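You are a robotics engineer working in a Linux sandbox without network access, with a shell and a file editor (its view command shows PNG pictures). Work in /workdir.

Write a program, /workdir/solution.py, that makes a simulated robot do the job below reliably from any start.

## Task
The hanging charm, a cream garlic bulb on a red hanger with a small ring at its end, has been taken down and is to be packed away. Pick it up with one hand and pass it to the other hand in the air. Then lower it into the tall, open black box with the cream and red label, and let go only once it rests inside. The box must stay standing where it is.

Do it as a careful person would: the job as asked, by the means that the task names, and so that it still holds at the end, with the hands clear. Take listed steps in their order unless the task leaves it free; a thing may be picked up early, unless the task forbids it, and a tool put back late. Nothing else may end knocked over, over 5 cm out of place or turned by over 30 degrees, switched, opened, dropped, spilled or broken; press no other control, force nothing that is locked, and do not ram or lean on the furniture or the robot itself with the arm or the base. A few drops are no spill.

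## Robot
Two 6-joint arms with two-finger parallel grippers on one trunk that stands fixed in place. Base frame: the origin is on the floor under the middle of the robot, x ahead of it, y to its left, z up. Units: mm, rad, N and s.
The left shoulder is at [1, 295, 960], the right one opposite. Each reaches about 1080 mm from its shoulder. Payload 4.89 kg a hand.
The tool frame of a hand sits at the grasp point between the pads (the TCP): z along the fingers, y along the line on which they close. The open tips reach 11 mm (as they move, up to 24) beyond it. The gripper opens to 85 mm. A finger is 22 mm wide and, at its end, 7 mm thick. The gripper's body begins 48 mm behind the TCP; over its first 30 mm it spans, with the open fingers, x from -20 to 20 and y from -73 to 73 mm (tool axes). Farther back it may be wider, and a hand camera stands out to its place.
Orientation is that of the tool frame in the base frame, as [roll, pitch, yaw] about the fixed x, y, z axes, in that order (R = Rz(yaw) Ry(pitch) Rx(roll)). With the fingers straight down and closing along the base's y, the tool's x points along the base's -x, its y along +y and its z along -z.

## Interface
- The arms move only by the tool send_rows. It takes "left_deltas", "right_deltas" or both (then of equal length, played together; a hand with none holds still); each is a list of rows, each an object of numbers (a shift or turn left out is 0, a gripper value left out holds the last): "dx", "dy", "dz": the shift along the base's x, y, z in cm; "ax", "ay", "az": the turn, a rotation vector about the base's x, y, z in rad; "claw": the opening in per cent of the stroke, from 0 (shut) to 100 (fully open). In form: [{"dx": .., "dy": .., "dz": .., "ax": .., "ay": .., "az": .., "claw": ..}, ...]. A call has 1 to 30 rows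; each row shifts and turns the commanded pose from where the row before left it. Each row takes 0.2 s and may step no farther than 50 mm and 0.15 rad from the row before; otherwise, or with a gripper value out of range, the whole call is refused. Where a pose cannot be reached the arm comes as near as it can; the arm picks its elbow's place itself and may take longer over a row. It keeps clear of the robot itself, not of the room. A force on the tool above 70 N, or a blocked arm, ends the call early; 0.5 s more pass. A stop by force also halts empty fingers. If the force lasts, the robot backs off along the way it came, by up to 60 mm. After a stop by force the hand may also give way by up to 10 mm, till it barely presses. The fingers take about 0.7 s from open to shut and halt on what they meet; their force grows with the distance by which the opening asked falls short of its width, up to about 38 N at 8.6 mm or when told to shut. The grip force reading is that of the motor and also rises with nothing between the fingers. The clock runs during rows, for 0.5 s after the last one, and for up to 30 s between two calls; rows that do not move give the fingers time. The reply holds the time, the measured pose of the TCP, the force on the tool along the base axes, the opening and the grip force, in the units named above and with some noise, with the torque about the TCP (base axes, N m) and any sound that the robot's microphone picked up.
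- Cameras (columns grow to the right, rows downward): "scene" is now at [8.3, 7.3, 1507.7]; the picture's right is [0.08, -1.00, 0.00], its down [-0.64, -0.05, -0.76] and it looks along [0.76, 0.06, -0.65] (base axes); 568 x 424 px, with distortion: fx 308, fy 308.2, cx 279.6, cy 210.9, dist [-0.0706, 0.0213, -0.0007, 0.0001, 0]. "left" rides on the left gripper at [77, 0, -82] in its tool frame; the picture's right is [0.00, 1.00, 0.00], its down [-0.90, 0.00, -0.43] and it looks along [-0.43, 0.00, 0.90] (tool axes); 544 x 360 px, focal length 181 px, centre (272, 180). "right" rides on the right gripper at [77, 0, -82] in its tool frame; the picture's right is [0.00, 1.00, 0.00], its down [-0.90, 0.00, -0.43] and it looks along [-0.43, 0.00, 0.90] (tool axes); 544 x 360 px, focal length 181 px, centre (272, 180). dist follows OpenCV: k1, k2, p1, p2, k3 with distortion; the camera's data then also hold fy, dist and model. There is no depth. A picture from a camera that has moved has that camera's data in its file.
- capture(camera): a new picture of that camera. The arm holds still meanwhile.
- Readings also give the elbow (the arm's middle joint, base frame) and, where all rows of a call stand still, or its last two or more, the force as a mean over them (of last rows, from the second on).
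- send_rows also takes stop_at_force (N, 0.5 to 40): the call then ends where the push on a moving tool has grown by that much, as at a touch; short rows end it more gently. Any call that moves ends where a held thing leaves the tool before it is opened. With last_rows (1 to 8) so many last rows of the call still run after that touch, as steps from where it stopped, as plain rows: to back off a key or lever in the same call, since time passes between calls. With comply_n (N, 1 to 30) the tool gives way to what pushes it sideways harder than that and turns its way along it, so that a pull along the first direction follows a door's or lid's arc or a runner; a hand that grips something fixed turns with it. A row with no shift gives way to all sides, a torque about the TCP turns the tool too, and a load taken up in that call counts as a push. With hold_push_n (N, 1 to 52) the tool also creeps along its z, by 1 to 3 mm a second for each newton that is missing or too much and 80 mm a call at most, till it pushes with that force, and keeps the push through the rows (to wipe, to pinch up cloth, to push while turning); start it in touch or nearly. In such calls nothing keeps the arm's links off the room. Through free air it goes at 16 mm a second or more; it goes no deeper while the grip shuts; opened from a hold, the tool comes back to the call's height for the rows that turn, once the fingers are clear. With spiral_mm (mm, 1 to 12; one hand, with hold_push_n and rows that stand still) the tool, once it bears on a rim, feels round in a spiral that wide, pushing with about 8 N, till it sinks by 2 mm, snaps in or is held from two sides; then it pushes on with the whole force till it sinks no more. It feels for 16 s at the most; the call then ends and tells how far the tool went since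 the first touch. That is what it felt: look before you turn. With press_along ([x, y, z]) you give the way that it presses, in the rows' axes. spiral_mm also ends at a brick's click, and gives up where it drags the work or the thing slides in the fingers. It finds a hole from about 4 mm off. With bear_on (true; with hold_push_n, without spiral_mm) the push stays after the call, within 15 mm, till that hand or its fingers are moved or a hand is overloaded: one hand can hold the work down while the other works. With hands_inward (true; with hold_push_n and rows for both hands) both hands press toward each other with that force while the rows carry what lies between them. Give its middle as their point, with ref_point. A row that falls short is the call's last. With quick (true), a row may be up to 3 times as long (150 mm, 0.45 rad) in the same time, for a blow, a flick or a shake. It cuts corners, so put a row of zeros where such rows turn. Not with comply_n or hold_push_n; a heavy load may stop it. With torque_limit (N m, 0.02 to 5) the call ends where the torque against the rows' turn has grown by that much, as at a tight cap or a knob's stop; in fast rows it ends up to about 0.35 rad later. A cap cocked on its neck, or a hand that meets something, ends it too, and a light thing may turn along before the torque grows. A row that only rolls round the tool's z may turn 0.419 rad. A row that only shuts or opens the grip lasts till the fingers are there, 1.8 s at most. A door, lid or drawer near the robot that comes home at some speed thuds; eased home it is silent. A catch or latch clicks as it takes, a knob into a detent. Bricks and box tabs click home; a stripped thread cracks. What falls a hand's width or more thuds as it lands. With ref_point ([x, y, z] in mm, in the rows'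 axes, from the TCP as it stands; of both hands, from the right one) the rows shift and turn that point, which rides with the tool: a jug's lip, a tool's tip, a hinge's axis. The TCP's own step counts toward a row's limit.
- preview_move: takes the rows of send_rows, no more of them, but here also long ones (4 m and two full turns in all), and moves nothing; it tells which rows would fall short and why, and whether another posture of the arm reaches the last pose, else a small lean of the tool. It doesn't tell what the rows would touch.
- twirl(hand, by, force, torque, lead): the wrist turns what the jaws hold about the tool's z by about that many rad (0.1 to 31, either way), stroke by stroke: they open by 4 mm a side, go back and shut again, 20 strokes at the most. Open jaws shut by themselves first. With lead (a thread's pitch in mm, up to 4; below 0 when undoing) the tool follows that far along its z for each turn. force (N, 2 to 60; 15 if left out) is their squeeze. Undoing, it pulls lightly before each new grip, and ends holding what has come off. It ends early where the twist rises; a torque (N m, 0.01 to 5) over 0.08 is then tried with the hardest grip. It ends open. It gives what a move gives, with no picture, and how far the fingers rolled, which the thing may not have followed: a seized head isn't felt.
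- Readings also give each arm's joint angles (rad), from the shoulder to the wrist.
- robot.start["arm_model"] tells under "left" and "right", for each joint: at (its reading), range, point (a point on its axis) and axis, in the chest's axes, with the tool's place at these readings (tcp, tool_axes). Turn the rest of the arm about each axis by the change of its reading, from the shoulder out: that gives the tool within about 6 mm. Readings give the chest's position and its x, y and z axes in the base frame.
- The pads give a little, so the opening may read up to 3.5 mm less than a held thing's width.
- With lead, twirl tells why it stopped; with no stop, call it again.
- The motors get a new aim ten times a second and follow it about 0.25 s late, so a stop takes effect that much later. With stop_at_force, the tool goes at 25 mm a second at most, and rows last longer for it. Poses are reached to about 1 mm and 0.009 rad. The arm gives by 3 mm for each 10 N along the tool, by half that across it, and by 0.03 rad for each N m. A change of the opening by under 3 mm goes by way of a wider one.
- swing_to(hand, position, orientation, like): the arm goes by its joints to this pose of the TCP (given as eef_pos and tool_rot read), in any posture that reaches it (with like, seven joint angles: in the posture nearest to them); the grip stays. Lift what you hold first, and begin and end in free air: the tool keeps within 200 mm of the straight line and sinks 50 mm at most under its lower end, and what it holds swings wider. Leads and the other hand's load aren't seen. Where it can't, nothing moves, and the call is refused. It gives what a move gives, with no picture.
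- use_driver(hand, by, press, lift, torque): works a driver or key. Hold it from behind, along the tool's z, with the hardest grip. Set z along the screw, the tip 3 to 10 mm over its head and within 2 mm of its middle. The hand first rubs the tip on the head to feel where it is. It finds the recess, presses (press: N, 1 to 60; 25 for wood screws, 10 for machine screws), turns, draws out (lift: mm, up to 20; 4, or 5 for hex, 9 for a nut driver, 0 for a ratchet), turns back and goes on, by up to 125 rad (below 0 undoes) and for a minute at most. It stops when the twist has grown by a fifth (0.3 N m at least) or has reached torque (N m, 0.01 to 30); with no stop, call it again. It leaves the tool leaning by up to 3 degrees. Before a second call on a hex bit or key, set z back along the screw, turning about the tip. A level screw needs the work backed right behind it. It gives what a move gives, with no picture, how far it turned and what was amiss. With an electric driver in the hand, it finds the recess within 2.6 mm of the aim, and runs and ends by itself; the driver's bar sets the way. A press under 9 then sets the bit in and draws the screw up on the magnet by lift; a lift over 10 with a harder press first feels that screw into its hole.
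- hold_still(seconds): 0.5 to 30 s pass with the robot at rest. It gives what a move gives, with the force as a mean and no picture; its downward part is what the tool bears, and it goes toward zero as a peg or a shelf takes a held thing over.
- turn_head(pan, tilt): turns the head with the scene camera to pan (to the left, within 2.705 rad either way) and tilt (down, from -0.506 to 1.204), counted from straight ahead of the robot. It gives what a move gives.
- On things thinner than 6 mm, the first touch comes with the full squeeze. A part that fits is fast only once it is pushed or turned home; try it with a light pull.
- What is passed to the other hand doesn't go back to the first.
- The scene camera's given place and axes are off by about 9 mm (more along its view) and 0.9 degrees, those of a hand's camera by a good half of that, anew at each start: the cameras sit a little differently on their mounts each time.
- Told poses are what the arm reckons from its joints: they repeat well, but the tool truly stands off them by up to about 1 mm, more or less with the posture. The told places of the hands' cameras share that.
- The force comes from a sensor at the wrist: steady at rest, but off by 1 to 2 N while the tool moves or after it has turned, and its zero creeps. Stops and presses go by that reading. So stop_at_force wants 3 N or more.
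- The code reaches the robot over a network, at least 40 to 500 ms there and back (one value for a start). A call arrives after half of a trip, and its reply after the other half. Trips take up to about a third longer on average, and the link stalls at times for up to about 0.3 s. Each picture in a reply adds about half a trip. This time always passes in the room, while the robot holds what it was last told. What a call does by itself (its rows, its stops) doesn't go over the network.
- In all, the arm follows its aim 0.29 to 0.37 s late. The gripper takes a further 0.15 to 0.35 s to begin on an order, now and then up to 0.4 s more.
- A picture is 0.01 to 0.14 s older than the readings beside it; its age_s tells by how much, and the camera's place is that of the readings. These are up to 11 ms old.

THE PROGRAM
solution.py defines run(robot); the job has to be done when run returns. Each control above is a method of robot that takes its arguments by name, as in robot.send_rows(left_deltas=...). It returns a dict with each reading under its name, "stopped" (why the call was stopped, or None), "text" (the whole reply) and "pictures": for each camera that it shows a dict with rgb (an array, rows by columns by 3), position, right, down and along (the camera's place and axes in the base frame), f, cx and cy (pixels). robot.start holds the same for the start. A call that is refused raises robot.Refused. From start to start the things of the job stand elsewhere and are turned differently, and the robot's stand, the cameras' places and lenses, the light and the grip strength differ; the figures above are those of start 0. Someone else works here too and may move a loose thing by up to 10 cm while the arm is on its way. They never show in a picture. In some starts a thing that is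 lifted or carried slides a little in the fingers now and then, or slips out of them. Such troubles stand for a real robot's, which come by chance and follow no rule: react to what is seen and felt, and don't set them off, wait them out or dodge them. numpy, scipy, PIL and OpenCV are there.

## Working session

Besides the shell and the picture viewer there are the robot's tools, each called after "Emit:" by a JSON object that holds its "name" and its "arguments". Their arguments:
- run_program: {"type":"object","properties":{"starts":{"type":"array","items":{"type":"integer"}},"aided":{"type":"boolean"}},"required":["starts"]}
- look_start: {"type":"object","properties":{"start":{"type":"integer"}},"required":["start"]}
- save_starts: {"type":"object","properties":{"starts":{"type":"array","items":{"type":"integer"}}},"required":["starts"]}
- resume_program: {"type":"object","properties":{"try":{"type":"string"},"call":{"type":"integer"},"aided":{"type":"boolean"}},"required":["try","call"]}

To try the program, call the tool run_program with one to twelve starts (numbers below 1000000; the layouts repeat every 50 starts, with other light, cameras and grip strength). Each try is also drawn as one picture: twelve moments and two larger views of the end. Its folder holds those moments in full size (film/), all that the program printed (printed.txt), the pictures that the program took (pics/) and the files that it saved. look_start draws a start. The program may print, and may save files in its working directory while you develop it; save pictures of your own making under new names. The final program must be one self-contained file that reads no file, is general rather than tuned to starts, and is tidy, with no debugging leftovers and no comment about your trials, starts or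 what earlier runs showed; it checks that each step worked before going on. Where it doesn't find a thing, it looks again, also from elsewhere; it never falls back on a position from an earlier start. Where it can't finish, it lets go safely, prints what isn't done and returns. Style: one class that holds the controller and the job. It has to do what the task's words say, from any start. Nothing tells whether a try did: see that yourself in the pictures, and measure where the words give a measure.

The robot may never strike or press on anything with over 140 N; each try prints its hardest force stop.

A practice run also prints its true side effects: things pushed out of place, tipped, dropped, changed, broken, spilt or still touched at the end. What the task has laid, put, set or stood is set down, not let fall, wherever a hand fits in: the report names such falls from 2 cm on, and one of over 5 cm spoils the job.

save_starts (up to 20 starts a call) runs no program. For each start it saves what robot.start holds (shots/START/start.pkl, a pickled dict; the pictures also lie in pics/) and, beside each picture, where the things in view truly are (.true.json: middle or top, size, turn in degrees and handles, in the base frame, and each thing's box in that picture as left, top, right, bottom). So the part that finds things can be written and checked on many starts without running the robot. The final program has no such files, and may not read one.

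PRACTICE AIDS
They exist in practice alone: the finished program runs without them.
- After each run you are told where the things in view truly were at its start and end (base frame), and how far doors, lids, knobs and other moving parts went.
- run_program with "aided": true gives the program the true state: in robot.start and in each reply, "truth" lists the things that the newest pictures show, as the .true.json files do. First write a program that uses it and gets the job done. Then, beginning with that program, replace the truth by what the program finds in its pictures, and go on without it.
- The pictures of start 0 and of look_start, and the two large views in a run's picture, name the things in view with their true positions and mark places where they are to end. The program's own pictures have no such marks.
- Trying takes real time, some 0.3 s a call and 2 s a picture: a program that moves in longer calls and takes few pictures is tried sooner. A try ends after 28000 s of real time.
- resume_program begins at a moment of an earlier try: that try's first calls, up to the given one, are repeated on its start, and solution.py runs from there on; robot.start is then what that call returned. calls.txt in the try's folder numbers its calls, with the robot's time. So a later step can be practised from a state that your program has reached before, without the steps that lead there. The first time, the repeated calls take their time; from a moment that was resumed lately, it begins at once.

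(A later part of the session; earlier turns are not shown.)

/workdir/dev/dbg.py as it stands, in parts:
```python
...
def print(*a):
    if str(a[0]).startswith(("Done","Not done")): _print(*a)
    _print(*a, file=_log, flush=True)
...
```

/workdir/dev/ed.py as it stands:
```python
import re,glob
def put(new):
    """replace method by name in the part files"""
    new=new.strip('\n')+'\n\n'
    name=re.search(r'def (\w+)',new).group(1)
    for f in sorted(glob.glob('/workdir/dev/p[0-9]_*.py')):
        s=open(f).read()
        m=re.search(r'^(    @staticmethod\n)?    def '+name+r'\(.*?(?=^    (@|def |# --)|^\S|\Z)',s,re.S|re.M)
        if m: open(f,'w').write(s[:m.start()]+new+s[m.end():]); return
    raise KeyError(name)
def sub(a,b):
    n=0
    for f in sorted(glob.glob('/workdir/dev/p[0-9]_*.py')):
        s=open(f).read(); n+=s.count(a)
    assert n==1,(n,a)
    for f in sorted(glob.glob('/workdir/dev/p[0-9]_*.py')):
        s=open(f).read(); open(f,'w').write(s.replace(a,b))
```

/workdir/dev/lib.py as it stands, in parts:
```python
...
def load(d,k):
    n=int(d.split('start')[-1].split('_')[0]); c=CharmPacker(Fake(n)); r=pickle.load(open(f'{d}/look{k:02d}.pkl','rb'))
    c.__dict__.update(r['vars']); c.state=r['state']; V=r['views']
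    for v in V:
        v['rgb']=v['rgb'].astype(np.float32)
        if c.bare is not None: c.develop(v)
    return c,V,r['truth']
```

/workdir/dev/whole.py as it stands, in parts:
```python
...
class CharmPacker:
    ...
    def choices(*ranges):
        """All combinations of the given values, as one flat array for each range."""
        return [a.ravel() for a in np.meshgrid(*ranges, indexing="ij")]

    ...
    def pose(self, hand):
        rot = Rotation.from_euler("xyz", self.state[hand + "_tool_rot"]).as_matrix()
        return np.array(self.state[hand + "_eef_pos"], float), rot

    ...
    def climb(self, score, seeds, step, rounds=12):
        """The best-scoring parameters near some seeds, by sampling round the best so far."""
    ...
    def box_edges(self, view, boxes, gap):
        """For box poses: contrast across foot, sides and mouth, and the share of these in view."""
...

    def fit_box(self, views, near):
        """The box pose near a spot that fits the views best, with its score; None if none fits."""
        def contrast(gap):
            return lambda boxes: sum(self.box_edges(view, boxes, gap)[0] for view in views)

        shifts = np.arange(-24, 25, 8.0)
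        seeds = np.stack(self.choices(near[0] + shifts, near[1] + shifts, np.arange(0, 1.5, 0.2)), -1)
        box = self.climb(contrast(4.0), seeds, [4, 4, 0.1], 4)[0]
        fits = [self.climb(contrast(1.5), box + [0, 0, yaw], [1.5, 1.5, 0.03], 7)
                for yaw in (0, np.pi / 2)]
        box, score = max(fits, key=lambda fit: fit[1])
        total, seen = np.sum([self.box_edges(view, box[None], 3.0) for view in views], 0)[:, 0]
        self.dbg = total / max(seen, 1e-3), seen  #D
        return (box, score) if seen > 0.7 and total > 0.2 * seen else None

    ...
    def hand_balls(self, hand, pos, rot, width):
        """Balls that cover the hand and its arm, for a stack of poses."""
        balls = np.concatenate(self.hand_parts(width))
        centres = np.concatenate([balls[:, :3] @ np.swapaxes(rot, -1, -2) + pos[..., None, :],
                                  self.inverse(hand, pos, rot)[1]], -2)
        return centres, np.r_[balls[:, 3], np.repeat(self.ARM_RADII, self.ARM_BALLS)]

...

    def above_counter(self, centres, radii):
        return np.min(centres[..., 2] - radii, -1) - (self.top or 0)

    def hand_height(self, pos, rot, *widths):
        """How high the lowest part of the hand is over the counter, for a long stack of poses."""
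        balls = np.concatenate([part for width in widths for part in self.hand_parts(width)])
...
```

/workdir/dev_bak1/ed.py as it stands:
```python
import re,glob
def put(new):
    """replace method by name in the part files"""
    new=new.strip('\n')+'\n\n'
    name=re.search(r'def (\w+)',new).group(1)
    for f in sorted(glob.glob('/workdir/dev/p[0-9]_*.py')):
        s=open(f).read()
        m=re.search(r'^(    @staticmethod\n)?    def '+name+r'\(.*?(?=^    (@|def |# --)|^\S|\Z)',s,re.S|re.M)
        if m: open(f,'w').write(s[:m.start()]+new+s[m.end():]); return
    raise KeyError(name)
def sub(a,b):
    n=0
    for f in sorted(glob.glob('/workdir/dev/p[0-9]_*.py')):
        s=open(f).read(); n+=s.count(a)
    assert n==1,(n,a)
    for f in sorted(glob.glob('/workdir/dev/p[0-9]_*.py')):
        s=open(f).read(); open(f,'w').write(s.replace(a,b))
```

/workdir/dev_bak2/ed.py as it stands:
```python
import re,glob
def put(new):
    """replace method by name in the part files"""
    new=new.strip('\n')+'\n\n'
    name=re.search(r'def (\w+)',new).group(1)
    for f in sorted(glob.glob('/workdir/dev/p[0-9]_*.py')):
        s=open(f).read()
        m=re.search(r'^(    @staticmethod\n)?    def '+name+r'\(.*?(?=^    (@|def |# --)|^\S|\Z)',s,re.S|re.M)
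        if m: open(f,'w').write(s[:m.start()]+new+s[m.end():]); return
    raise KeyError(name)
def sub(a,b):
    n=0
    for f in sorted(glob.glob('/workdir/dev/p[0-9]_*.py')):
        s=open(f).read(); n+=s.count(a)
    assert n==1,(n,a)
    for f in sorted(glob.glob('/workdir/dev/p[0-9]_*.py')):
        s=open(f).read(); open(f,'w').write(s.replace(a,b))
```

View /tmp/a.png

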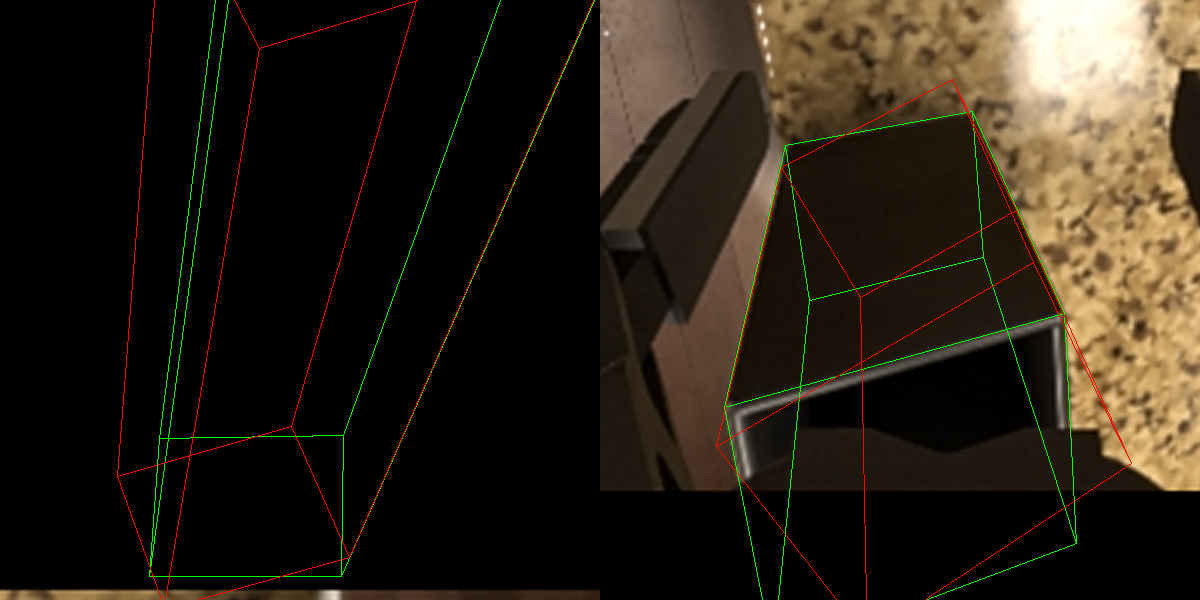

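Emit:
{"name": "run_program", "arguments": {"starts": [57,107,119,1002,20513,777004,310,463]}}

```text
start 57: the program ran to its end; ended at 287 s after 120 calls; force stops 0; side effects: none; picture: runs/010_start57/film.png
truly, at the start (base frame, mm): garlic charm middle [880.0, 46.0, 955.0], turned -167.0 degrees; recipe box middle [805.0, -362.0, 1002.0], turned -113.0 degrees
truly, at the end (base frame, mm): garlic charm middle [849.0, -96.0, 955.0], turned 57.0 degrees; recipe box middle [805.0, -362.0, 1002.0], turned -113.0 degrees; utensil drawer middle [943.0, 6.0, 772.0], slid to 0.0 (shut 0.0, open 360.0); potato masher middle [1090.0, -170.0, 970.0], turned -86.0 degrees
truly, parts that move: kitchen scale tare button slides from 0 (shut) to 2 (open) mm: -0 at the start, -0 to -0 on the way, -0 at the end; utensil drawer slides from 0 (shut) to 360 (open) mm: 0 at the start, 0 to 0 on the way, 0 at the end
Not done: the charm is not in the box.
survey pick pass_over stow !the charm was not seen in the hand@62 stow !the box was not seen under the hand@68 stow !the box was not seen under the hand@83 stow !the box was not seen under the hand@96 stow !the box was not seen under the hand@110 stow !the box was not seen under the hand@124 stow !the box was not seen under the hand@142 stow !the box was not seen under the hand@159 stow !the box was not seen under the hand@172 stow !the box was not seen under the hand@186 stow !the box was not seen under the hand@200 stow !the box was not seen under the hand@216 stow !the box was not seen under the hand@232 stow !the box was not seen under the hand@245 give_up lay_down !the hand did not feel the ground where it should be@262 lay_down

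start 107: the program ran to its end; ended at 326 s after 119 calls; force stops 0; side effects: none; picture: runs/010_start107/film.png
truly, at the start (base frame, mm): garlic charm middle [880.0, 46.0, 955.0], turned -167.0 degrees; recipe box middle [805.0, -362.0, 1002.0], turned -113.0 degrees
truly, at the end (base frame, mm): garlic charm middle [843.0, -142.0, 955.0], turned 51.0 degrees; recipe box middle [805.0, -362.0, 1002.0], turned -113.0 degrees; utensil drawer middle [943.0, 6.0, 772.0], slid to 0.0 (shut 0.0, open 360.0); potato masher middle [1090.0, -170.0, 970.0], turned -86.0 degrees
truly, parts that move: kitchen scale tare button slides from 0 (shut) to 2 (open) mm: -0 at the start, -0 to -0 on the way, -0 at the end; utensil drawer slides from 0 (shut) to 360 (open) mm: 0 at the start, 0 to 0 on the way, 0 at the end
Not done: the charm is not in the box.
survey pick pass_over stow !the box was not seen under the hand@74 stow !the box was not seen under the hand@92 stow !the box was not seen under the hand@109 stow !the box was not seen under the hand@124 stow !the box was not seen under the hand@140 stow !the box was not seen under the hand@158 stow !the box was not seen under the hand@176 stow !the box was not seen under the hand@195 stow !the box was not seen under the hand@216 stow !the box was not seen under the hand@235 stow !the box was not seen under the hand@254 stow !the box was not seen under the hand@271 stow !the charm was not seen in the hand@289 stow !the box was not seen under the hand@295 give_up lay_down

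start 119: the program ran to its end; ended at 322 s after 113 calls; force stops 0; side effects: none; picture: runs/010_start119/film.png
truly, at the start (base frame, mm): garlic charm middle [880.0, 146.0, 955.0], turned -167.0 degrees; recipe box middle [785.0, -177.0, 1002.0], turned 45.0 degrees
truly, at the end (base frame, mm): garlic charm middle [868.0, -31.0, 954.0], turned -154.0 degrees; recipe box middle [785.0, -177.0, 1002.0], turned 45.0 degrees; potato masher middle [1090.0, -70.0, 970.0], turned -86.0 degrees; utensil drawer middle [943.0, 107.0, 772.0], slid to 0.0 (shut 0.0, open 360.0)
truly, parts that move: utensil drawer slides from 0 (shut) to 360 (open) mm: 0 at the start, 0 to 0 on the way, 0 at the end; kitchen scale tare button slides from 0 (shut) to 2 (open) mm: -0 at the start, -0 to -0 on the way, -0 at the end
Not done: the charm is not in the box.
survey pick pass_over stow !the box was not seen under the hand@79 stow !the box was not seen under the hand@97 stow !the box was not seen under the hand@114 stow !the box was not seen under the hand@130 stow !the box was not seen under the hand@146 stow !the box was not seen under the hand@163 stow !the box was not seen under the hand@180 stow !the box was not seen under the hand@196 stow !the box was not seen under the hand@213 stow !the box was not seen under the hand@228 stow !the box was not seen under the hand@245 stow !the box was not seen under the hand@263 stow !the box was not seen under the hand@279 stow !the box was not seen under the hand@295 give_up lay_down

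start 1002: the program ran to its end; ended at 167 s after 71 calls; force stops 0; side effects: none; picture: runs/010_start1002/film.png
truly, at the start (base frame, mm): garlic charm middle [830.0, 96.0, 955.0], turned -167.0 degrees; recipe box middle [842.0, -81.0, 1002.0], turned 97.0 degrees
truly, at the end (base frame, mm): garlic charm middle [850.0, -81.0, 1014.0], turned 172.0 degrees; recipe box middle [842.0, -81.0, 1002.0], turned 97.0 degrees
truly, parts that move: utensil drawer slides from 0 (shut) to 360 (open) mm: 0 at the start, 0 to 0 on the way, 0 at the end; kitchen scale tare button slides from 0 (shut) to 2 (open) mm: -0 at the start, -0 to -0 on the way, -0 at the end; cutlery drawer slides from 0 (shut) to 360 (open) mm: 0 at the start, 0 to 0 on the way, 0 at the end
Done: the charm was passed to the other hand and stands in the box.
survey pick pass_over stow !the charm was not seen in the hand@70 stow !the charm was not seen in the hand@75 stow !the charm was not seen in the hand@81 lay_down pick !something has been moved@110 pick stow search

start 20513: the program ran to its end; ended at 572 s after 204 calls; force stops 0; side effects: none; picture: runs/010_start20513/film.png
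truly, at the start (base frame, mm): garlic charm middle [930.0, 96.0, 955.0], turned -167.0 degrees; recipe box middle [918.0, -82.0, 1002.0], turned 79.0 degrees
truly, at the end (base frame, mm): garlic charm middle [932.0, 207.0, 955.0], turned -157.0 degrees; recipe box middle [918.0, -82.0, 1002.0], turned 79.0 degrees; kitchen scale tare button middle [1134.0, 225.0, 959.0], slid to -0.0 (shut 0.0, open 2.0); kitchen scale middle [1220.0, 280.0, 949.0], turned -90.0 degrees; utensil drawer middle [993.0, 57.0, 772.0], slid to 0.0 (shut 0.0, open 360.0)
truly, parts that move: kitchen scale tare button slides from 0 (shut) to 2 (open) mm: -0 at the start, -0 to -0 on the way, -0 at the end; utensil drawer slides from 0 (shut) to 360 (open) mm: 0 at the start, 0 to 0 on the way, 0 at the end
Not done: the charm is not in the box, and was not passed to the other hand.
survey pick lay_down pick lay_down pick lay_down pick lay_down pick lay_down pick lay_down pick lay_down pick lay_down pick lay_down pick lay_down pick lay_down pick lay_down pick lay_down pick lay_down pick give_up lay_down

start 777004: the program ran to its end; ended at 110 s after 41 calls; force stops 0; side effects: none; picture: runs/010_start777004/film.png
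truly, at the start (base frame, mm): garlic charm middle [880.0, 146.0, 955.0], turned -167.0 degrees; recipe box middle [879.0, 2.0, 1002.0], turned 64.0 degrees
truly, at the end (base frame, mm): garlic charm middle [889.0, 6.0, 1014.0], turned -95.0 degrees; recipe box middle [879.0, 2.0, 1002.0], turned 64.0 degrees
truly, parts that move: utensil drawer slides from 0 (shut) to 360 (open) mm: 0 at the start, 0 to 0 on the way, 0 at the end; kitchen scale tare button slides from 0 (shut) to 2 (open) mm: -0 at the start, -0 to -0 on the way, -0 at the end
Done: the charm was passed to the other hand and stands in the box.
survey pick pass_over stow search

start 310: the program ran to its end; ended at 163 s after 61 calls; force stops 0; side effects: none; picture: runs/010_start310/film.png
truly, at the start (base frame, mm): garlic charm middle [880.0, 46.0, 955.0], turned -167.0 degrees; recipe box middle [865.0, -227.0, 1002.0], turned 156.0 degrees
truly, at the end (base frame, mm): garlic charm middle [913.0, -32.0, 955.0], turned 66.0 degrees; recipe box middle [865.0, -227.0, 1002.0], turned 156.0 degrees; utensil drawer middle [943.0, 7.0, 772.0], slid to 0.0 (shut 0.0, open 360.0); kitchen scale tare button middle [1084.0, 175.0, 959.0], slid to -0.0 (shut 0.0, open 2.0); potato masher middle [1090.0, -170.0, 970.0], turned -86.0 degrees; kitchen scale middle [1170.0, 230.0, 949.0], turned -90.0 degrees; garlic ramekin middle [1250.0, -30.0, 958.0], turned -90.0 degrees
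truly, parts that move: kitchen scale tare button slides from 0 (shut) to 2 (open) mm: -0 at the start, -0 to -0 on the way, -0 at the end; utensil drawer slides from 0 (shut) to 360 (open) mm: 0 at the start, 0 to 0 on the way, 0 at the end
Not done: the charm is not in the box.
survey pick pass_over stow !the box was not seen under the hand@66 stow !the box was not seen under the hand@83 stow !the box was not seen under the hand@100 stow !the charm was not seen in the hand@120 stow !the charm was not seen in the hand@126 stow !the charm was not seen in the hand@131 lay_down pick !the charm lies where no grip reaches it@163 pick !the charm lies where no grip reaches it@163 pick !the charm lies where no grip reaches it@163 pick !the charm lies where no grip reaches it@163 pick !the charm lies where no grip reaches it@163 pick !the charm lies where no grip reaches it@163 give_up

start 463: the program ran to its end; ended at 584 s after 204 calls; force stops 0; side effects: none; picture: runs/010_start463/film.png
truly, at the start (base frame, mm): garlic charm middle [930.0, 96.0, 955.0], turned -167.0 degrees; recipe box middle [918.0, -82.0, 1002.0], turned 79.0 degrees
truly, at the end (base frame, mm): garlic charm middle [932.0, 207.0, 955.0], turned -157.0 degrees; recipe box middle [918.0, -82.0, 1002.0], turned 79.0 degrees; kitchen scale tare button middle [1134.0, 225.0, 959.0], slid to -0.0 (shut 0.0, open 2.0); kitchen scale middle [1220.0, 280.0, 949.0], turned -90.0 degrees; utensil drawer middle [993.0, 57.0, 772.0], slid to 0.0 (shut 0.0, open 360.0)
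truly, parts that move: kitchen scale tare button slides from 0 (shut) to 2 (open) mm: -0 at the start, -0 to -0 on the way, -0 at the end; utensil drawer slides from 0 (shut) to 360 (open) mm: 0 at the start, 0 to 0 on the way, 0 at the end
Not done: the charm is not in the box, and was not passed to the other hand.
survey pick lay_down pick lay_down pick lay_down pick lay_down pick lay_down pick lay_down pick lay_down pick lay_down pick lay_down pick lay_down pick lay_down pick lay_down pick lay_down pick lay_down pick give_up lay_down
```

```bash
cd /workdir && grep -A8 -m1 '== stow' runs/010_start119/log.txt | cut -c1-220; grep -A4 -m1 '== pick' runs/010_start463/log.txt | cut -c1-220; cd dev; python3 -c "
from lib import *
c,V,T=load('../runs/009_start13',6)
for h in c.HANDS:
    ce,r=c.hand_balls(h,*c.pose(h),40); print(np.c_[ce[-16:],ce[-16:,2]-r[-16:]-c.top])
"
```

```text
== stow
  #27 send_rows t=73.7 L[801.6, 314.9, 1197.6] w85.3 F[1.5, 2.1, -0.3] R[822.4, -93.0, 1171.6] w6.7 F[0.6, 0.5, 1.4]
  #28 send_rows t=79.0 L[762.2, 419.1, 1240.8] w85.3 F[2.5, 3.6, -0.4] R[789.9, -159.0, 1205.3] w6.7 F[5.0, 0.3, 2.7]
look 8
BOX False [ 785.41 -176.14    0.78] [0.08 1.  ] [0.06 1.  ] [0.01 0.62] [0.33 0.48]
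RAISE stow the box was not seen under the hand
Setback: the box was not seen under the hand
  #31 send_rows t=87.0 L[719.0, 169.4, 1281.6] w85.3 F[3.3, 3.6, -1.0] R[719.7, -170.0, 1280.4] w6.7 F[2.7, 0.5, 0.6]
look 9
== pick
pick plans [(np.float64(0.3), 'left', 'bulb'), (np.float64(17.9), 'right', 'bulb')]
  #10 send_rows t=25.9 L[920.2, 187.8, 1039.2] w66.2 F[4.0, 0.1, -1.2] R[759.7, -420.6, 1239.1] w85.1 F[-0.4, -1.1, 0.4]
look 4
BOX True [919.15 -82.55   1.38] [0.38 1.31] [0.11 0.61] [0.15 0.5 ] [0.39 1.31] [0.36 7.23]
[[ 180.86  299.28 1031.25   31.21]
 [ 242.15  306.5  1072.75   72.71]
 [ 303.44  313.73 1114.25  114.22]
 [ 364.73  320.95 1155.75  155.72]
 [ 426.02  328.17 1197.26  192.22]
 [ 418.18  394.73 1197.26  192.22]
 [ 410.34  461.28 1197.26  205.22]
 [ 475.19  468.92 1199.14  207.1 ]
 [ 540.05  476.57 1201.01  208.98]
 [ 604.91  484.21 1202.89  210.86]
 [ 669.76  491.85 1204.77  212.74]
 [ 734.62  499.5  1206.65  214.62]
 [ 799.48  507.14 1208.53  216.5 ]
 [ 807.32  440.59 1208.53  216.5 ]
 [ 815.16  374.04 1208.53  220.5 ]
 [ 864.42  379.84 1202.19  214.15]]
[[  95.27 -258.99 1044.02   43.98]
 [ 146.69 -236.85 1092.97   92.94]
 [ 198.11 -214.71 1141.93  141.89]
 [ 249.53 -192.57 1190.88  190.84]
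 [ 300.95 -170.43 1239.83  234.8 ]
 [ 327.44 -231.95 1239.83  234.8 ]
 [ 353.94 -293.48 1239.83  247.8 ]
 [ 413.95 -267.64 1240.44  248.4 ]
 [ 473.97 -241.8  1241.04  249.01]
 [ 533.98 -215.96 1241.65  249.61]
 [ 594.   -190.12 1242.25  250.22]
 [ 654.01 -164.28 1242.85  250.82]
 [ 714.03 -138.44 1243.46  251.42]
 [ 687.54  -76.91 1243.46  251.42]
 [ 661.04  -15.38 1243.46  255.42]
 [ 695.43   -0.58 1276.63  288.59]]
```

```bash
cd /workdir && for d in runs/00[789]_* runs/010_*; do echo "$d: $(grep -h '^HELD True' $d/log.txt | sed 's/.*in hand//' | awk 'NR==1||NR==3||NR==4' | tr '\n' '|')"; done; grep -h '^LYING' runs/0*/log.txt | awk '$2>3{print $2}' | tr '\n' ' '
```

```text
runs/007_start1:  [-14.28   0.79  37.17] [ 0.92 -0.    0.4 ]| [-3.03 -1.05 12.63] [0.75 0.01 0.66]| [-0.95 -0.26 10.44] [ 0.75 -0.    0.66]|
runs/007_start10:  [-15.36   1.77  36.45] [ 0.92 -0.02  0.39]| [ 0.91  3.15 11.42] [ 0.76 -0.04  0.64]| [ 1.18  3.02 11.22] [ 0.76 -0.04  0.65]|
runs/007_start11:  [-12.56   0.72  32.65] [ 0.9  -0.02  0.44]| [-3.74  1.71  9.6 ] [ 0.85 -0.02  0.53]| [-3.78  1.75  9.58] [ 0.81 -0.04  0.58]|
runs/007_start12:  [-14.92   1.12  42.96] [ 0.94 -0.05  0.35]| [-0.09  2.76 11.16] [ 0.77 -0.15  0.62]| [-0.83  0.43 19.6 ] [ 0.89  0.04 -0.46]|
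runs/007_start2:  [-13.66   0.88  36.52] [ 0.91 -0.02  0.41]| [-0.14  2.33  8.84] [ 0.8  -0.03  0.6 ]| [-1.4  -0.82  9.06] [0.79 0.02 0.61]|
runs/007_start3:  [-12.72   0.09  31.56] [ 0.9  -0.    0.44]| [ 0.64  2.2  11.66] [ 0.77 -0.03  0.64]| [ 0.71  2.17 11.32] [ 0.77 -0.02  0.64]|
runs/007_start4:  [-14.56   1.97  37.9 ] [ 0.93 -0.01  0.37]| [-0.12  2.86 13.77] [ 0.78 -0.01  0.62]| [ 3.36 -0.24 16.85] [ 0.89  0.07 -0.44]|
runs/007_start5:  [-3.64  2.03 16.14] [ 0.82 -0.02  0.58]| [ 1.87  2.96 11.99] [ 0.78 -0.02  0.62]|
runs/007_start6:  [-9.82 -0.06 34.42] [ 0.87 -0.02  0.49]| [ 1.2  -0.02 12.4 ] [ 0.76 -0.    0.66]| [ 0.7   0.03 12.54] [ 0.76 -0.01  0.65]|
runs/007_start7:  [-17.89   1.35  39.33] [ 0.95 -0.01  0.32]| [-17.75  -0.97  36.52] [ 0.94 -0.03  0.35]| [-14.6    0.1   31.73] [ 0.91 -0.04  0.41]|
runs/007_start8:  [-13.68   0.58  38.9 ] [ 0.93 -0.01  0.37]| [ 0.38 -0.71 11.53] [ 0.81 -0.    0.58]| [-0.47 -1.65 11.89] [0.79 0.01 0.61]|
runs/007_start9:  [-15.72   1.64  39.14] [ 0.94 -0.02  0.35]| [ 0.33  1.99 12.94] [ 0.77 -0.04  0.64]| [ 0.79  1.46 13.22] [ 0.77 -0.03  0.64]|
runs/008_start54:  [-0.29 -0.72  8.46] [0.77 0.03 0.64]| [ 3.1   0.84 13.11] [ 0.69  0.01 -0.72]| [ 4.68  1.31 11.51] [ 0.7  -0.01 -0.71]|
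runs/008_start55:  [ 1.22 -0.06  9.71] [0.77 0.01 0.64]| [ 2.06 -1.73 14.28] [ 0.69 -0.01 -0.72]| [ 0.88 -1.58 12.59] [ 0.61 -0.08 -0.79]|
runs/008_start57:  [-0.75  0.77 11.93] [0.78 0.   0.63]|
runs/008_start58:  [ 0.31 -0.52 11.08] [0.77 0.   0.64]| [ 2.88 -1.59 13.87] [ 0.71  0.03 -0.7 ]| [ 2.4  -1.82 14.54] [ 0.72  0.04 -0.69]|
runs/009_start13:  [-0.19 -0.16 12.13] [ 0.77 -0.    0.64]| [ 1.65  0.   15.9 ] [ 0.61  0.   -0.8 ]|
runs/009_start15:  [ 0.87  1.78 11.17] [ 0.76 -0.01  0.65]| [-0.56  0.   13.15] [ 0.68  0.   -0.74]|
runs/009_start16:  [-1.42  0.22 11.42] [ 0.78 -0.    0.62]| [-2.88  0.   13.28] [ 0.68  0.   -0.74]|
runs/009_start17:  [-0.2   1.78 10.  ] [0.76 0.16 0.63]| [ 0.29  0.   14.49] [ 0.69  0.   -0.73]|
runs/009_start18:  [-0.94 -0.64 10.84] [0.78 0.02 0.63]| [-0.3   0.   15.82] [ 0.69  0.   -0.72]|
runs/009_start57:  [-1.07 -0.63 10.84] [0.78 0.   0.63]|
runs/009_start61:  [-1.24 -0.43 10.16] [0.77 0.02 0.63]| [-3.63  0.    7.14] [ 0.55  0.   -0.84]|
runs/009_start7:  [-0.78 -0.3  11.75] [0.78 0.02 0.63]| [ 1.62 -0.35  6.28] [0.75 0.01 0.66]|
runs/010_start1002:  [-0.75  0.93 12.46] [0.78 0.01 0.63]| [ 0.55  1.79 11.3 ] [ 0.79 -0.01  0.62]| [-4.35  0.   14.3 ] [-0.66  0.   -0.75]|
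runs/010_start107:  [-0.81 -1.58 12.75] [0.77 0.01 0.64]| [-0.69 -1.31 12.62] [0.78 0.01 0.63]|
runs/010_start119:  [-0.83 -0.75 13.29] [0.77 0.   0.64]|
runs/010_start20513: 
runs/010_start310:  [-0.48 -0.26 12.75] [0.78 0.01 0.63]|
runs/010_start463: 
runs/010_start57:  [-2.51 -0.7  12.48] [ 0.78 -0.08  0.63]|
runs/010_start777004:  [ 0.05 -0.4  11.76] [0.77 0.01 0.64]| [-1.67  0.   15.03] [ 0.63  0.   -0.78]|
4.6 3.3 3.4 3.4 4.1 3.5 22.5 4.1 20.5 4.8 4.0 5.3 5.4 5.0 4.8 5.1 4.7 4.5 4.5 4.9 5.1 5.2 5.2 3.9 3.4 3.3 5.9 5.2 7.6 3.4 4.0 7.2 
```

```bash
cd /workdir && grep -A14 '== lay_down' runs/010_start310/log.txt | cut -c1-220; echo; grep -A12 '== lay_down' runs/010_start57/log.txt | cut -c1-260; echo;  grep -A34 '== lay_down' runs/010_start1002/log.txt | cut -c1-220; grep -h '^touch' runs/010_start463/log.txt
```

```text
== lay_down
detour (1, 0)
  #55 send_rows t=142.5 L[759.7, 420.8, 1240.3] w85.1 F[2.0, 2.3, -0.6] R[847.3, 8.1, 1073.5] w6.8 F[-0.8, 1.2, 2.5]
  #56 send_rows t=144.1 L[759.7, 420.7, 1240.4] w85.1 F[1.6, 2.1, -0.6] R[847.5, 8.3, 1049.9] w6.8 F[-1.3, 1.6, 2.0]
  #57 send_rows t=147.7 L[759.7, 420.7, 1240.4] w85.1 F[1.9, 2.1, -0.6] R[878.9, -11.1, 1008.3] w6.8 F[0.1, 0.0, 0.0]
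  #58 send_rows t=154.4 L[759.6, 420.7, 1240.4] w85.1 F[2.0, 2.2, -0.7] R[878.8, -11.2, 979.0] w6.8 F[-0.5, -0.2, 0.6]
  #59 send_rows t=158.0 L[759.6, 420.7, 1240.4] w85.1 F[1.8, 2.4, -0.6] R[878.2, -11.0, 967.0] w6.8 F[0.4, -0.2, 1.4] stopped in row 15 (right hand): the force on the tool changed by as much as was asked; the commanded p
touch True [ -1.05   0.42 -18.06] [0.4, -0.2, 1.4]
  #60 send_rows t=159.7 L[759.6, 420.7, 1240.4] w85.1 F[1.8, 2.1, -0.4] R[878.2, -11.0, 967.1] w24.9 F[0.3, 0.0, -0.2]
  #61 send_rows t=163.3 L[759.7, 420.7, 1240.4] w85.1 F[1.5, 1.9, -0.6] R[848.5, 7.7, 1050.5] w24.9 F[0.2, -0.4, -0.6]
== pick
RAISE pick the charm lies where no grip reaches it
Setback: the charm lies where no grip reaches it
== pick
RAISE pick the charm lies where no grip reaches it

== lay_down
  #112 send_rows t=259.3 L[760.5, 420.2, 1241.8] w85.2 F[0.6, -1.2, 1.3] R[790.2, -87.0, 1050.7] w6.8 F[-4.9, 6.3, 2.1]
  #113 send_rows t=262.5 L[760.7, 420.1, 1241.7] w85.2 F[1.1, -0.8, 1.1] R[813.3, -110.0, 1011.4] w6.8 F[-0.1, 0.1, -0.7] stopped in row 13 (right hand): the force on the tool changed by as much as was asked; the commanded pose now lies on the row's line, as f
touch True [-1.54  2.68 28.21] [-0.1, 0.1, -0.7]
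RAISE lay_down the hand did not feel the ground where it should be
Setback: the hand did not feel the ground where it should be
  #114 send_rows t=265.2 L[760.5, 420.2, 1241.8] w85.2 F[0.5, -1.0, 1.0] R[789.7, -86.6, 1050.0] w6.8 F[0.2, 0.2, -1.4]
== lay_down
  #115 send_rows t=269.1 L[760.2, 420.4, 1240.8] w85.2 F[0.1, -0.7, 1.2] R[790.4, -47.5, 1050.4] w6.8 F[-0.2, 0.4, -0.3]
  #116 send_rows t=272.6 L[760.1, 420.3, 1240.9] w85.2 F[0.1, -0.3, 1.1] R[814.4, -72.0, 1007.1] w6.8 F[-0.5, 1.3, 1.8]
  #117 send_rows t=279.3 L[760.2, 420.2, 1240.9] w85.2 F[0.6, -0.6, 1.3] R[814.5, -71.9, 976.5] w6.8 F[-0.1, -0.3, 0.7]
  #118 send_rows t=282.2 L[760.2, 420.2, 1240.8] w85.2 F[0.3, -0.9, 1.1] R[813.8, -72.1, 968.0] w6.8 F[-0.3, 0.1, 1.5] stopped in row 12 (right hand): the force on the tool changed by as much as was asked; the commanded pose now lies on the row's line, as far 
touch True [ -1.04   0.58 -15.19] [-0.3, 0.1, 1.5]
  #119 send_rows t=283.9 L[760.2, 420.2, 1240.8] w85.2 F[0.2, -0.6, 1.0] R[813.8, -72.1, 968.0] w24.8 F[-0.2, 0.2, 0.1]
  #120 send_rows t=287.4 L[760.2, 420.2, 1240.8] w85.2 F[0.4, -1.4, 0.9] R[791.4, -47.2, 1050.4] w24.8 F[-0.1, 0.5, -0.5]
Not done: the charm is not in the box.

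== lay_down
detour (3, 0)
  #40 send_rows t=91.5 L[759.9, 420.1, 1241.0] w85.1 F[1.6, -4.4, -5.4] R[875.9, -389.5, 1050.7] w6.7 F[-0.2, 0.7, -1.7]
  #41 send_rows t=95.0 L[760.0, 420.0, 1241.0] w85.1 F[2.0, -4.3, -5.1] R[876.4, -355.3, 1006.4] w6.7 F[0.2, 0.1, -0.8]
  #42 send_rows t=98.2 L[759.9, 420.0, 1241.0] w85.1 F[1.6, -3.6, -4.9] R[876.6, -355.3, 996.8] w6.7 F[-0.1, 0.1, 0.6] stopped in row 13 (right hand): the force on the tool changed by as much as was asked; the commanded 
touch True [-0.36 -1.17 13.03] [-0.1, 0.1, 0.6]
  #43 send_rows t=99.9 L[759.9, 420.0, 1241.0] w85.1 F[1.7, -3.7, -5.1] R[876.6, -355.3, 996.8] w24.9 F[-0.3, 0.3, 0.3]
  #44 send_rows t=102.8 L[759.9, 420.0, 1241.0] w85.1 F[1.6, -3.7, -5.2] R[875.8, -389.6, 1050.9] w24.9 F[-0.3, 0.1, 0.1]
== pick
pick plans [(np.float64(0.5), 'right', 'bulb'), (np.float64(-15.0), 'right', 'stem')]
  #45 send_rows t=110.3 L[759.9, 420.0, 1241.0] w85.1 F[1.6, -3.8, -5.2] R[875.6, -401.3, 1029.8] w33.9 F[0.5, 0.5, -3.4]
look 12
BOX True [841.53 -82.95   1.72] [0.11 0.53] [0.41 0.78] [0.12 0.88] [0.41 0.78] [0.39 2.77]
LYING 20.5 [ 866.9 -327.5  954.8] az -91 tilt 98 [0.   0.76 0.   0.67 0.   1.  ]
RAISE pick something has been moved
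Setback: something has been moved
== pick
pick plans [(np.float64(0.3), 'right', 'bulb'), (np.float64(-14.3), 'right', 'stem')]
  #48 send_rows t=115.4 L[759.9, 420.0, 1241.0] w85.1 F[1.7, -3.7, -5.2] R[865.5, -415.0, 1021.9] w33.9 F[0.8, 0.3, -3.3]
look 13
BOX True [841.55 -82.88   1.72] [0.41 0.84] [0.12 0.52] [0.11 0.88] [0.41 0.83] [0.4  3.52]
LYING 1.9 [ 867.2 -325.8  955. ] az -91 tilt 97 [0.   0.72 0.   0.69 0.   1.  ]
  #51 send_rows t=121.3 L[759.8, 420.1, 1240.9] w85.1 F[1.2, -4.2, -4.8] R[867.5, -368.8, 974.2] w33.9 F[-0.3, -0.4, 0.5]
  #52 send_rows t=124.8 L[759.8, 420.1, 1241.0] w85.1 F[2.0, -4.0, -4.9] R[865.8, -368.7, 962.9] w33.9 F[0.1, 0.0, 0.6] stopped in row 15 (right hand): the force on the tool changed by as much as was asked; the commanded
touch True [-0.59  0.38 -1.62] [0.1, 0.0, 0.6]
  #53 send_rows t=126.9 L[759.8, 420.1, 1241.0] w85.1 F[1.7, -3.7, -5.3] R[866.1, -368.8, 963.5] w33.9 F[-0.2, 0.1, -0.4]
look 14
LYING 2.6 [ 866.9 -327.5  956.4] az -90 tilt 96 [0.   0.8  0.   0.66 0.   1.  ]
  #56 send_rows t=129.3 L[759.8, 420.1, 1241.0] w85.1 F[1.7, -3.8, -5.5] R[866.1, -368.7, 963.6] w6.7 F[-0.3, 0.2, 0.0]
  #57 send_rows t=132.4 L[759.8, 420.0, 1241.0] w85.1 F[1.6, -4.0, -5.3] R[865.9, -415.5, 1021.4] w6.7 F[-0.3, 0.2, -1.0]
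stow plan 7.5 0.38 [19.94 23.23]
== stow
detour (3, 0)
  #58 send_rows t=141.3 L[759.9, 420.1, 1241.0] w85.1 F[1.3, -4.1, -5.0] R[851.6, -99.9, 1204.2] w6.7 F[-2.4, -3.3, 1.3]
look 15
touch True [-0.74 -0.01 -0.71] [-0.1, -0.1, 1.2]
touch True [0.18 0.66 0.37] [0.7, 0.2, 0.7]
touch True [ 0.45 -0.01 -0.56] [0.1, 0.1, 0.8]
touch True [-0.92 -0.01 -0.5 ] [0.1, 0.1, 1.1]
touch True [ 0.09  0.76 -0.22] [0.6, 0.1, 0.7]
touch True [ 0.75 -0.   -0.91] [0.0, 0.3, 0.9]
touch True [ 0.15  0.35 -0.37] [-0.1, 0.1, 0.7]
touch True [-0.45 -0.13 -0.09] [-0.3, -0.2, 0.9]
touch True [ 0.29 -0.59 -0.52] [-0.1, -0.2, 1.3]
touch True [ 0.32  0.4  -0.99] [0.0, -0.4, 0.7]
touch True [-0.32  0.51 -0.04] [-0.3, -0.3, 1.2]
touch True [-1.    0.58 -0.46] [0.1, -0.5, 0.9]
touch True [ 0.94 -0.15 -1.17] [0.2, 0.1, 0.9]
touch True [-0.05 -1.05  0.51] [0.3, -0.5, 0.6]
touch True [-0.61  0.13 -0.48] [-0.1, 0.1, 0.7]
```

```bash
cd /workdir/dev && cat > e3.py <<'EOF'
from ed import *
put('''
    def above_counter(self, centres, radii):
        heights = np.where(centres[..., 0] > self.AREA[0], centres[..., 2] - radii, self.FAR)
        return heights.min(-1) - (self.top or 0)
''')
put('''
    def box_contrast(self, views, box):
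        """The mean contrast along the outline of a box pose, and how much of it the views show."""
        total, seen = np.sum([self.box_edges(view, box[None], 3.0) for view in views], 0)[:, 0]
        return total / max(seen, 1e-3), seen

    def fit_box(self, views, near):
        """The box pose near a spot that fits the views best, with its score; None if none fits."""
        def contrast(gap):
            return lambda boxes: sum(self.box_edges(view, boxes, gap)[0] for view in views)

        shifts = np.arange(-24, 25, 8.0)
        seeds = np.stack(self.choices(near[0] + shifts, near[1] + shifts, np.arange(0, 1.5, 0.2)), -1)
        box = self.climb(contrast(4.0), seeds, [4, 4, 0.1], 4)[0]
        fits = [self.climb(contrast(1.5), box + [0, 0, yaw], [1.5, 1.5, 0.03], 7)
                for yaw in (0, np.pi / 2)]
        box, score = max(fits, key=lambda fit: fit[1])
        mean, seen = self.box_contrast(views, box)
        self.dbg = mean, seen  #D
        return (box, score) if seen > 1.1 and mean > 0.2 else None
'''.replace('    def box_contrast','    def fit_box_PLACE',0).split('\n\n',1)[1])
sub('''    def fit_box(self, views, near):''','''    def box_contrast(self, views, box):
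        """The mean contrast along the outline of a box pose, and how much of it the views show."""
        total, seen = np.sum([self.box_edges(view, box[None], 3.0) for view in views], 0)[:, 0]
        return total / max(seen, 1e-3), seen

    def fit_box(self, views, near):''')
EOF
python3 e3.py && cat > t12.py <<'EOF'
from lib import *
import re
# contrast of the known pose, and of displaced poses, in every later look
rows=[]
rng=np.random.default_rng(1)
for d in sorted(glob.glob('../runs/009_*'))+sorted(glob.glob('../runs/008_*'))+['../runs/010_start777004','../runs/010_start1002']:
    for k in range(4,min(len(glob.glob(d+'/look*')),11)+1):
        c,V,T=load(d,k)
        if k==4: b=c.box.copy()
        m,s=c.box_contrast(V,b); out=[]
        for r in (5,10,20,40):
            x=[c.box_contrast(V,b+np.r_[r*np.cos(a),r*np.sin(a),0]) for a in np.arange(0,6.28,0.3)]
            out.append(max([mm for mm,ss in x if ss>0.3],default=0))
        print(d[8:],k,'%.2f %.2f'%(m,s),np.array(out))
EOF
python3 t12.py
```

```text
009_start13 4 0.34 1.20 [0.3  0.22 0.14 0.08]
009_start13 5 0.33 1.08 [0.28 0.2  0.15 0.1 ]
009_start13 6 0.38 0.86 [0.37 0.31 0.21 0.13]
009_start13 7 0.23 0.05 [0.   0.   0.   0.01]
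009_start13 8 0.29 1.08 [0.27 0.21 0.14 0.08]
009_start13 9 0.30 1.36 [0.26 0.18 0.13 0.07]
009_start13 10 0.34 1.58 [0.32 0.26 0.18 0.13]
009_start15 4 0.34 0.61 [0.24 0.16 0.12 0.09]
009_start15 5 0.33 0.61 [0.24 0.14 0.13 0.09]
009_start15 6 0.34 0.61 [0.24 0.15 0.14 0.11]
009_start15 7 0.30 0.11 [0 0 0 0]
009_start15 8 0.35 0.06 [0 0 0 0]
009_start15 9 0.32 1.59 [0.31 0.23 0.19 0.13]
009_start15 10 0.34 1.34 [0.3  0.22 0.17 0.13]
009_start15 11 0.36 1.81 [0.34 0.26 0.19 0.13]
009_start16 4 0.30 0.36 [0.31 0.26 0.16 0.14]
009_start16 5 0.29 0.36 [0.3  0.26 0.16 0.13]
009_start16 6 0.37 0.12 [0 0 0 0]
009_start16 7 0.36 0.06 [0 0 0 0]
009_start16 8 0.34 1.66 [0.33 0.26 0.17 0.1 ]
009_start16 9 0.29 1.39 [0.28 0.18 0.13 0.07]
009_start16 10 0.39 1.77 [0.36 0.28 0.18 0.09]
009_start17 4 0.34 1.28 [0.27 0.21 0.14 0.08]
009_start17 5 0.33 1.17 [0.25 0.2  0.14 0.09]
009_start17 6 0.27 1.03 [0.23 0.16 0.14 0.09]
009_start17 7 0.16 0.47 [0.16 0.19 0.12 0.2 ]
009_start17 8 0.34 0.97 [0.34 0.25 0.2  0.12]
009_start17 9 0.37 1.19 [0.35 0.25 0.16 0.12]
009_start17 10 0.33 1.83 [0.3  0.23 0.16 0.09]
009_start18 4 0.13 0.34 [0.18 0.14 0.13 0.09]
009_start18 5 0.13 0.34 [0.18 0.14 0.14 0.09]
009_start18 6 0.34 0.05 [0 0 0 0]
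009_start18 7 0.00 0.00 [0 0 0 0]
009_start18 8 0.30 1.61 [0.31 0.22 0.19 0.11]
009_start18 9 0.32 1.31 [0.3  0.2  0.15 0.07]
009_start18 10 0.40 1.88 [0.36 0.28 0.18 0.13]
009_start57 4 0.28 0.12 [0 0 0 0]
009_start57 5 0.28 0.12 [0 0 0 0]
009_start57 6 0.00 0.00 [0 0 0 0]
009_start57 7 0.00 0.00 [0 0 0 0]
009_start61 4 0.45 0.31 [0.41 0.3  0.16 0.12]
009_start61 5 0.45 0.31 [0.41 0.3  0.16 0.12]
009_start61 6 0.00 0.00 [0 0 0 0]
009_start61 7 0.00 0.00 [0 0 0 0]
009_start61 8 0.41 1.38 [0.41 0.3  0.2  0.14]
009_start61 9 0.40 1.22 [0.37 0.28 0.19 0.13]
009_start61 10 0.32 2.00 [0.3  0.25 0.17 0.14]
009_start7 4 0.33 0.16 [0 0 0 0]
009_start7 5 0.33 0.16 [0 0 0 0]
009_start7 6 0.00 0.00 [0 0 0 0]
009_start7 7 0.00 0.00 [0 0 0 0]
009_start7 8 0.00 0.00 [0 0 0 0]
009_start7 9 0.23 0.75 [0.21 0.18 0.19 0.09]
009_start7 10 0.20 0.48 [0.22 0.25 0.27 0.16]
009_start7 11 0.35 0.38 [0.33 0.28 0.21 0.08]
008_start54 4 0.25 0.73 [0.31 0.21 0.13 0.09]
008_start54 5 0.21 0.61 [0.34 0.26 0.13 0.1 ]
008_start54 6 0.29 1.42 [0.28 0.2  0.12 0.07]
008_start54 7 0.30 0.45 [0.27 0.19 0.14 0.08]
008_start54 8 0.32 1.08 [0.32 0.25 0.14 0.09]
008_start54 9 0.29 1.22 [0.29 0.23 0.14 0.1 ]
008_start54 10 0.31 1.38 [0.3  0.22 0.13 0.1 ]
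008_start54 11 0.41 1.83 [0.39 0.3  0.22 0.17]
008_start55 4 0.31 0.73 [0.32 0.25 0.13 0.08]
008_start55 5 0.27 0.62 [0.28 0.25 0.14 0.07]
008_start55 6 0.34 0.88 [0.35 0.29 0.2  0.1 ]
008_start55 7 0.37 0.28 [0.33 0.29 0.18 0.12]
008_start55 8 0.39 0.98 [0.35 0.28 0.17 0.13]
008_start55 9 0.36 1.05 [0.34 0.28 0.19 0.13]
008_start55 10 0.41 1.22 [0.36 0.25 0.17 0.11]
008_start55 11 0.37 1.80 [0.35 0.29 0.21 0.14]
008_start57 4 0.00 0.00 [0 0 0 0]
008_start57 5 0.00 0.00 [0 0 0 0]
008_start57 6 0.00 0.00 [0 0 0 0]
008_start57 7 0.00 0.00 [0 0 0 0]
008_start58 4 0.32 0.41 [0.31 0.26 0.19 0.1 ]
008_start58 5 0.34 0.27 [0.   0.   0.08 0.04]
008_start58 6 0.22 0.58 [0.24 0.18 0.11 0.09]
008_start58 7 0.27 0.11 [0 0 0 0]
008_start58 8 0.36 1.52 [0.31 0.24 0.18 0.1 ]
008_start58 9 0.32 1.20 [0.27 0.2  0.13 0.1 ]
008_start58 10 0.33 1.36 [0.28 0.19 0.15 0.08]
008_start58 11 0.36 1.98 [0.33 0.24 0.14 0.08]
010_start777004 4 0.32 1.11 [0.29 0.22 0.16 0.12]
010_start777004 5 0.31 0.97 [0.27 0.23 0.17 0.13]
010_start777004 6 0.33 1.81 [0.25 0.17 0.14 0.09]
010_start777004 7 0.27 1.11 [0.23 0.16 0.12 0.06]
010_start777004 8 0.38 1.09 [0.35 0.26 0.16 0.1 ]
010_start777004 9 0.37 1.31 [0.34 0.24 0.17 0.1 ]
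010_start777004 10 0.41 1.91 [0.39 0.3  0.22 0.15]
010_start1002 4 0.37 1.23 [0.34 0.25 0.16 0.1 ]
010_start1002 5 0.36 1.12 [0.33 0.25 0.17 0.11]
010_start1002 6 0.29 0.83 [0.32 0.29 0.21 0.1 ]
010_start1002 7 0.34 0.38 [0.35 0.34 0.22 0.13]
010_start1002 8 0.33 0.41 [0.33 0.32 0.22 0.14]
010_start1002 9 0.35 0.58 [0.35 0.28 0.22 0.14]
010_start1002 10 0.41 1.09 [0.38 0.28 0.24 0.15]
010_start1002 11 0.36 0.83 [0.35 0.29 0.23 0.17]
```

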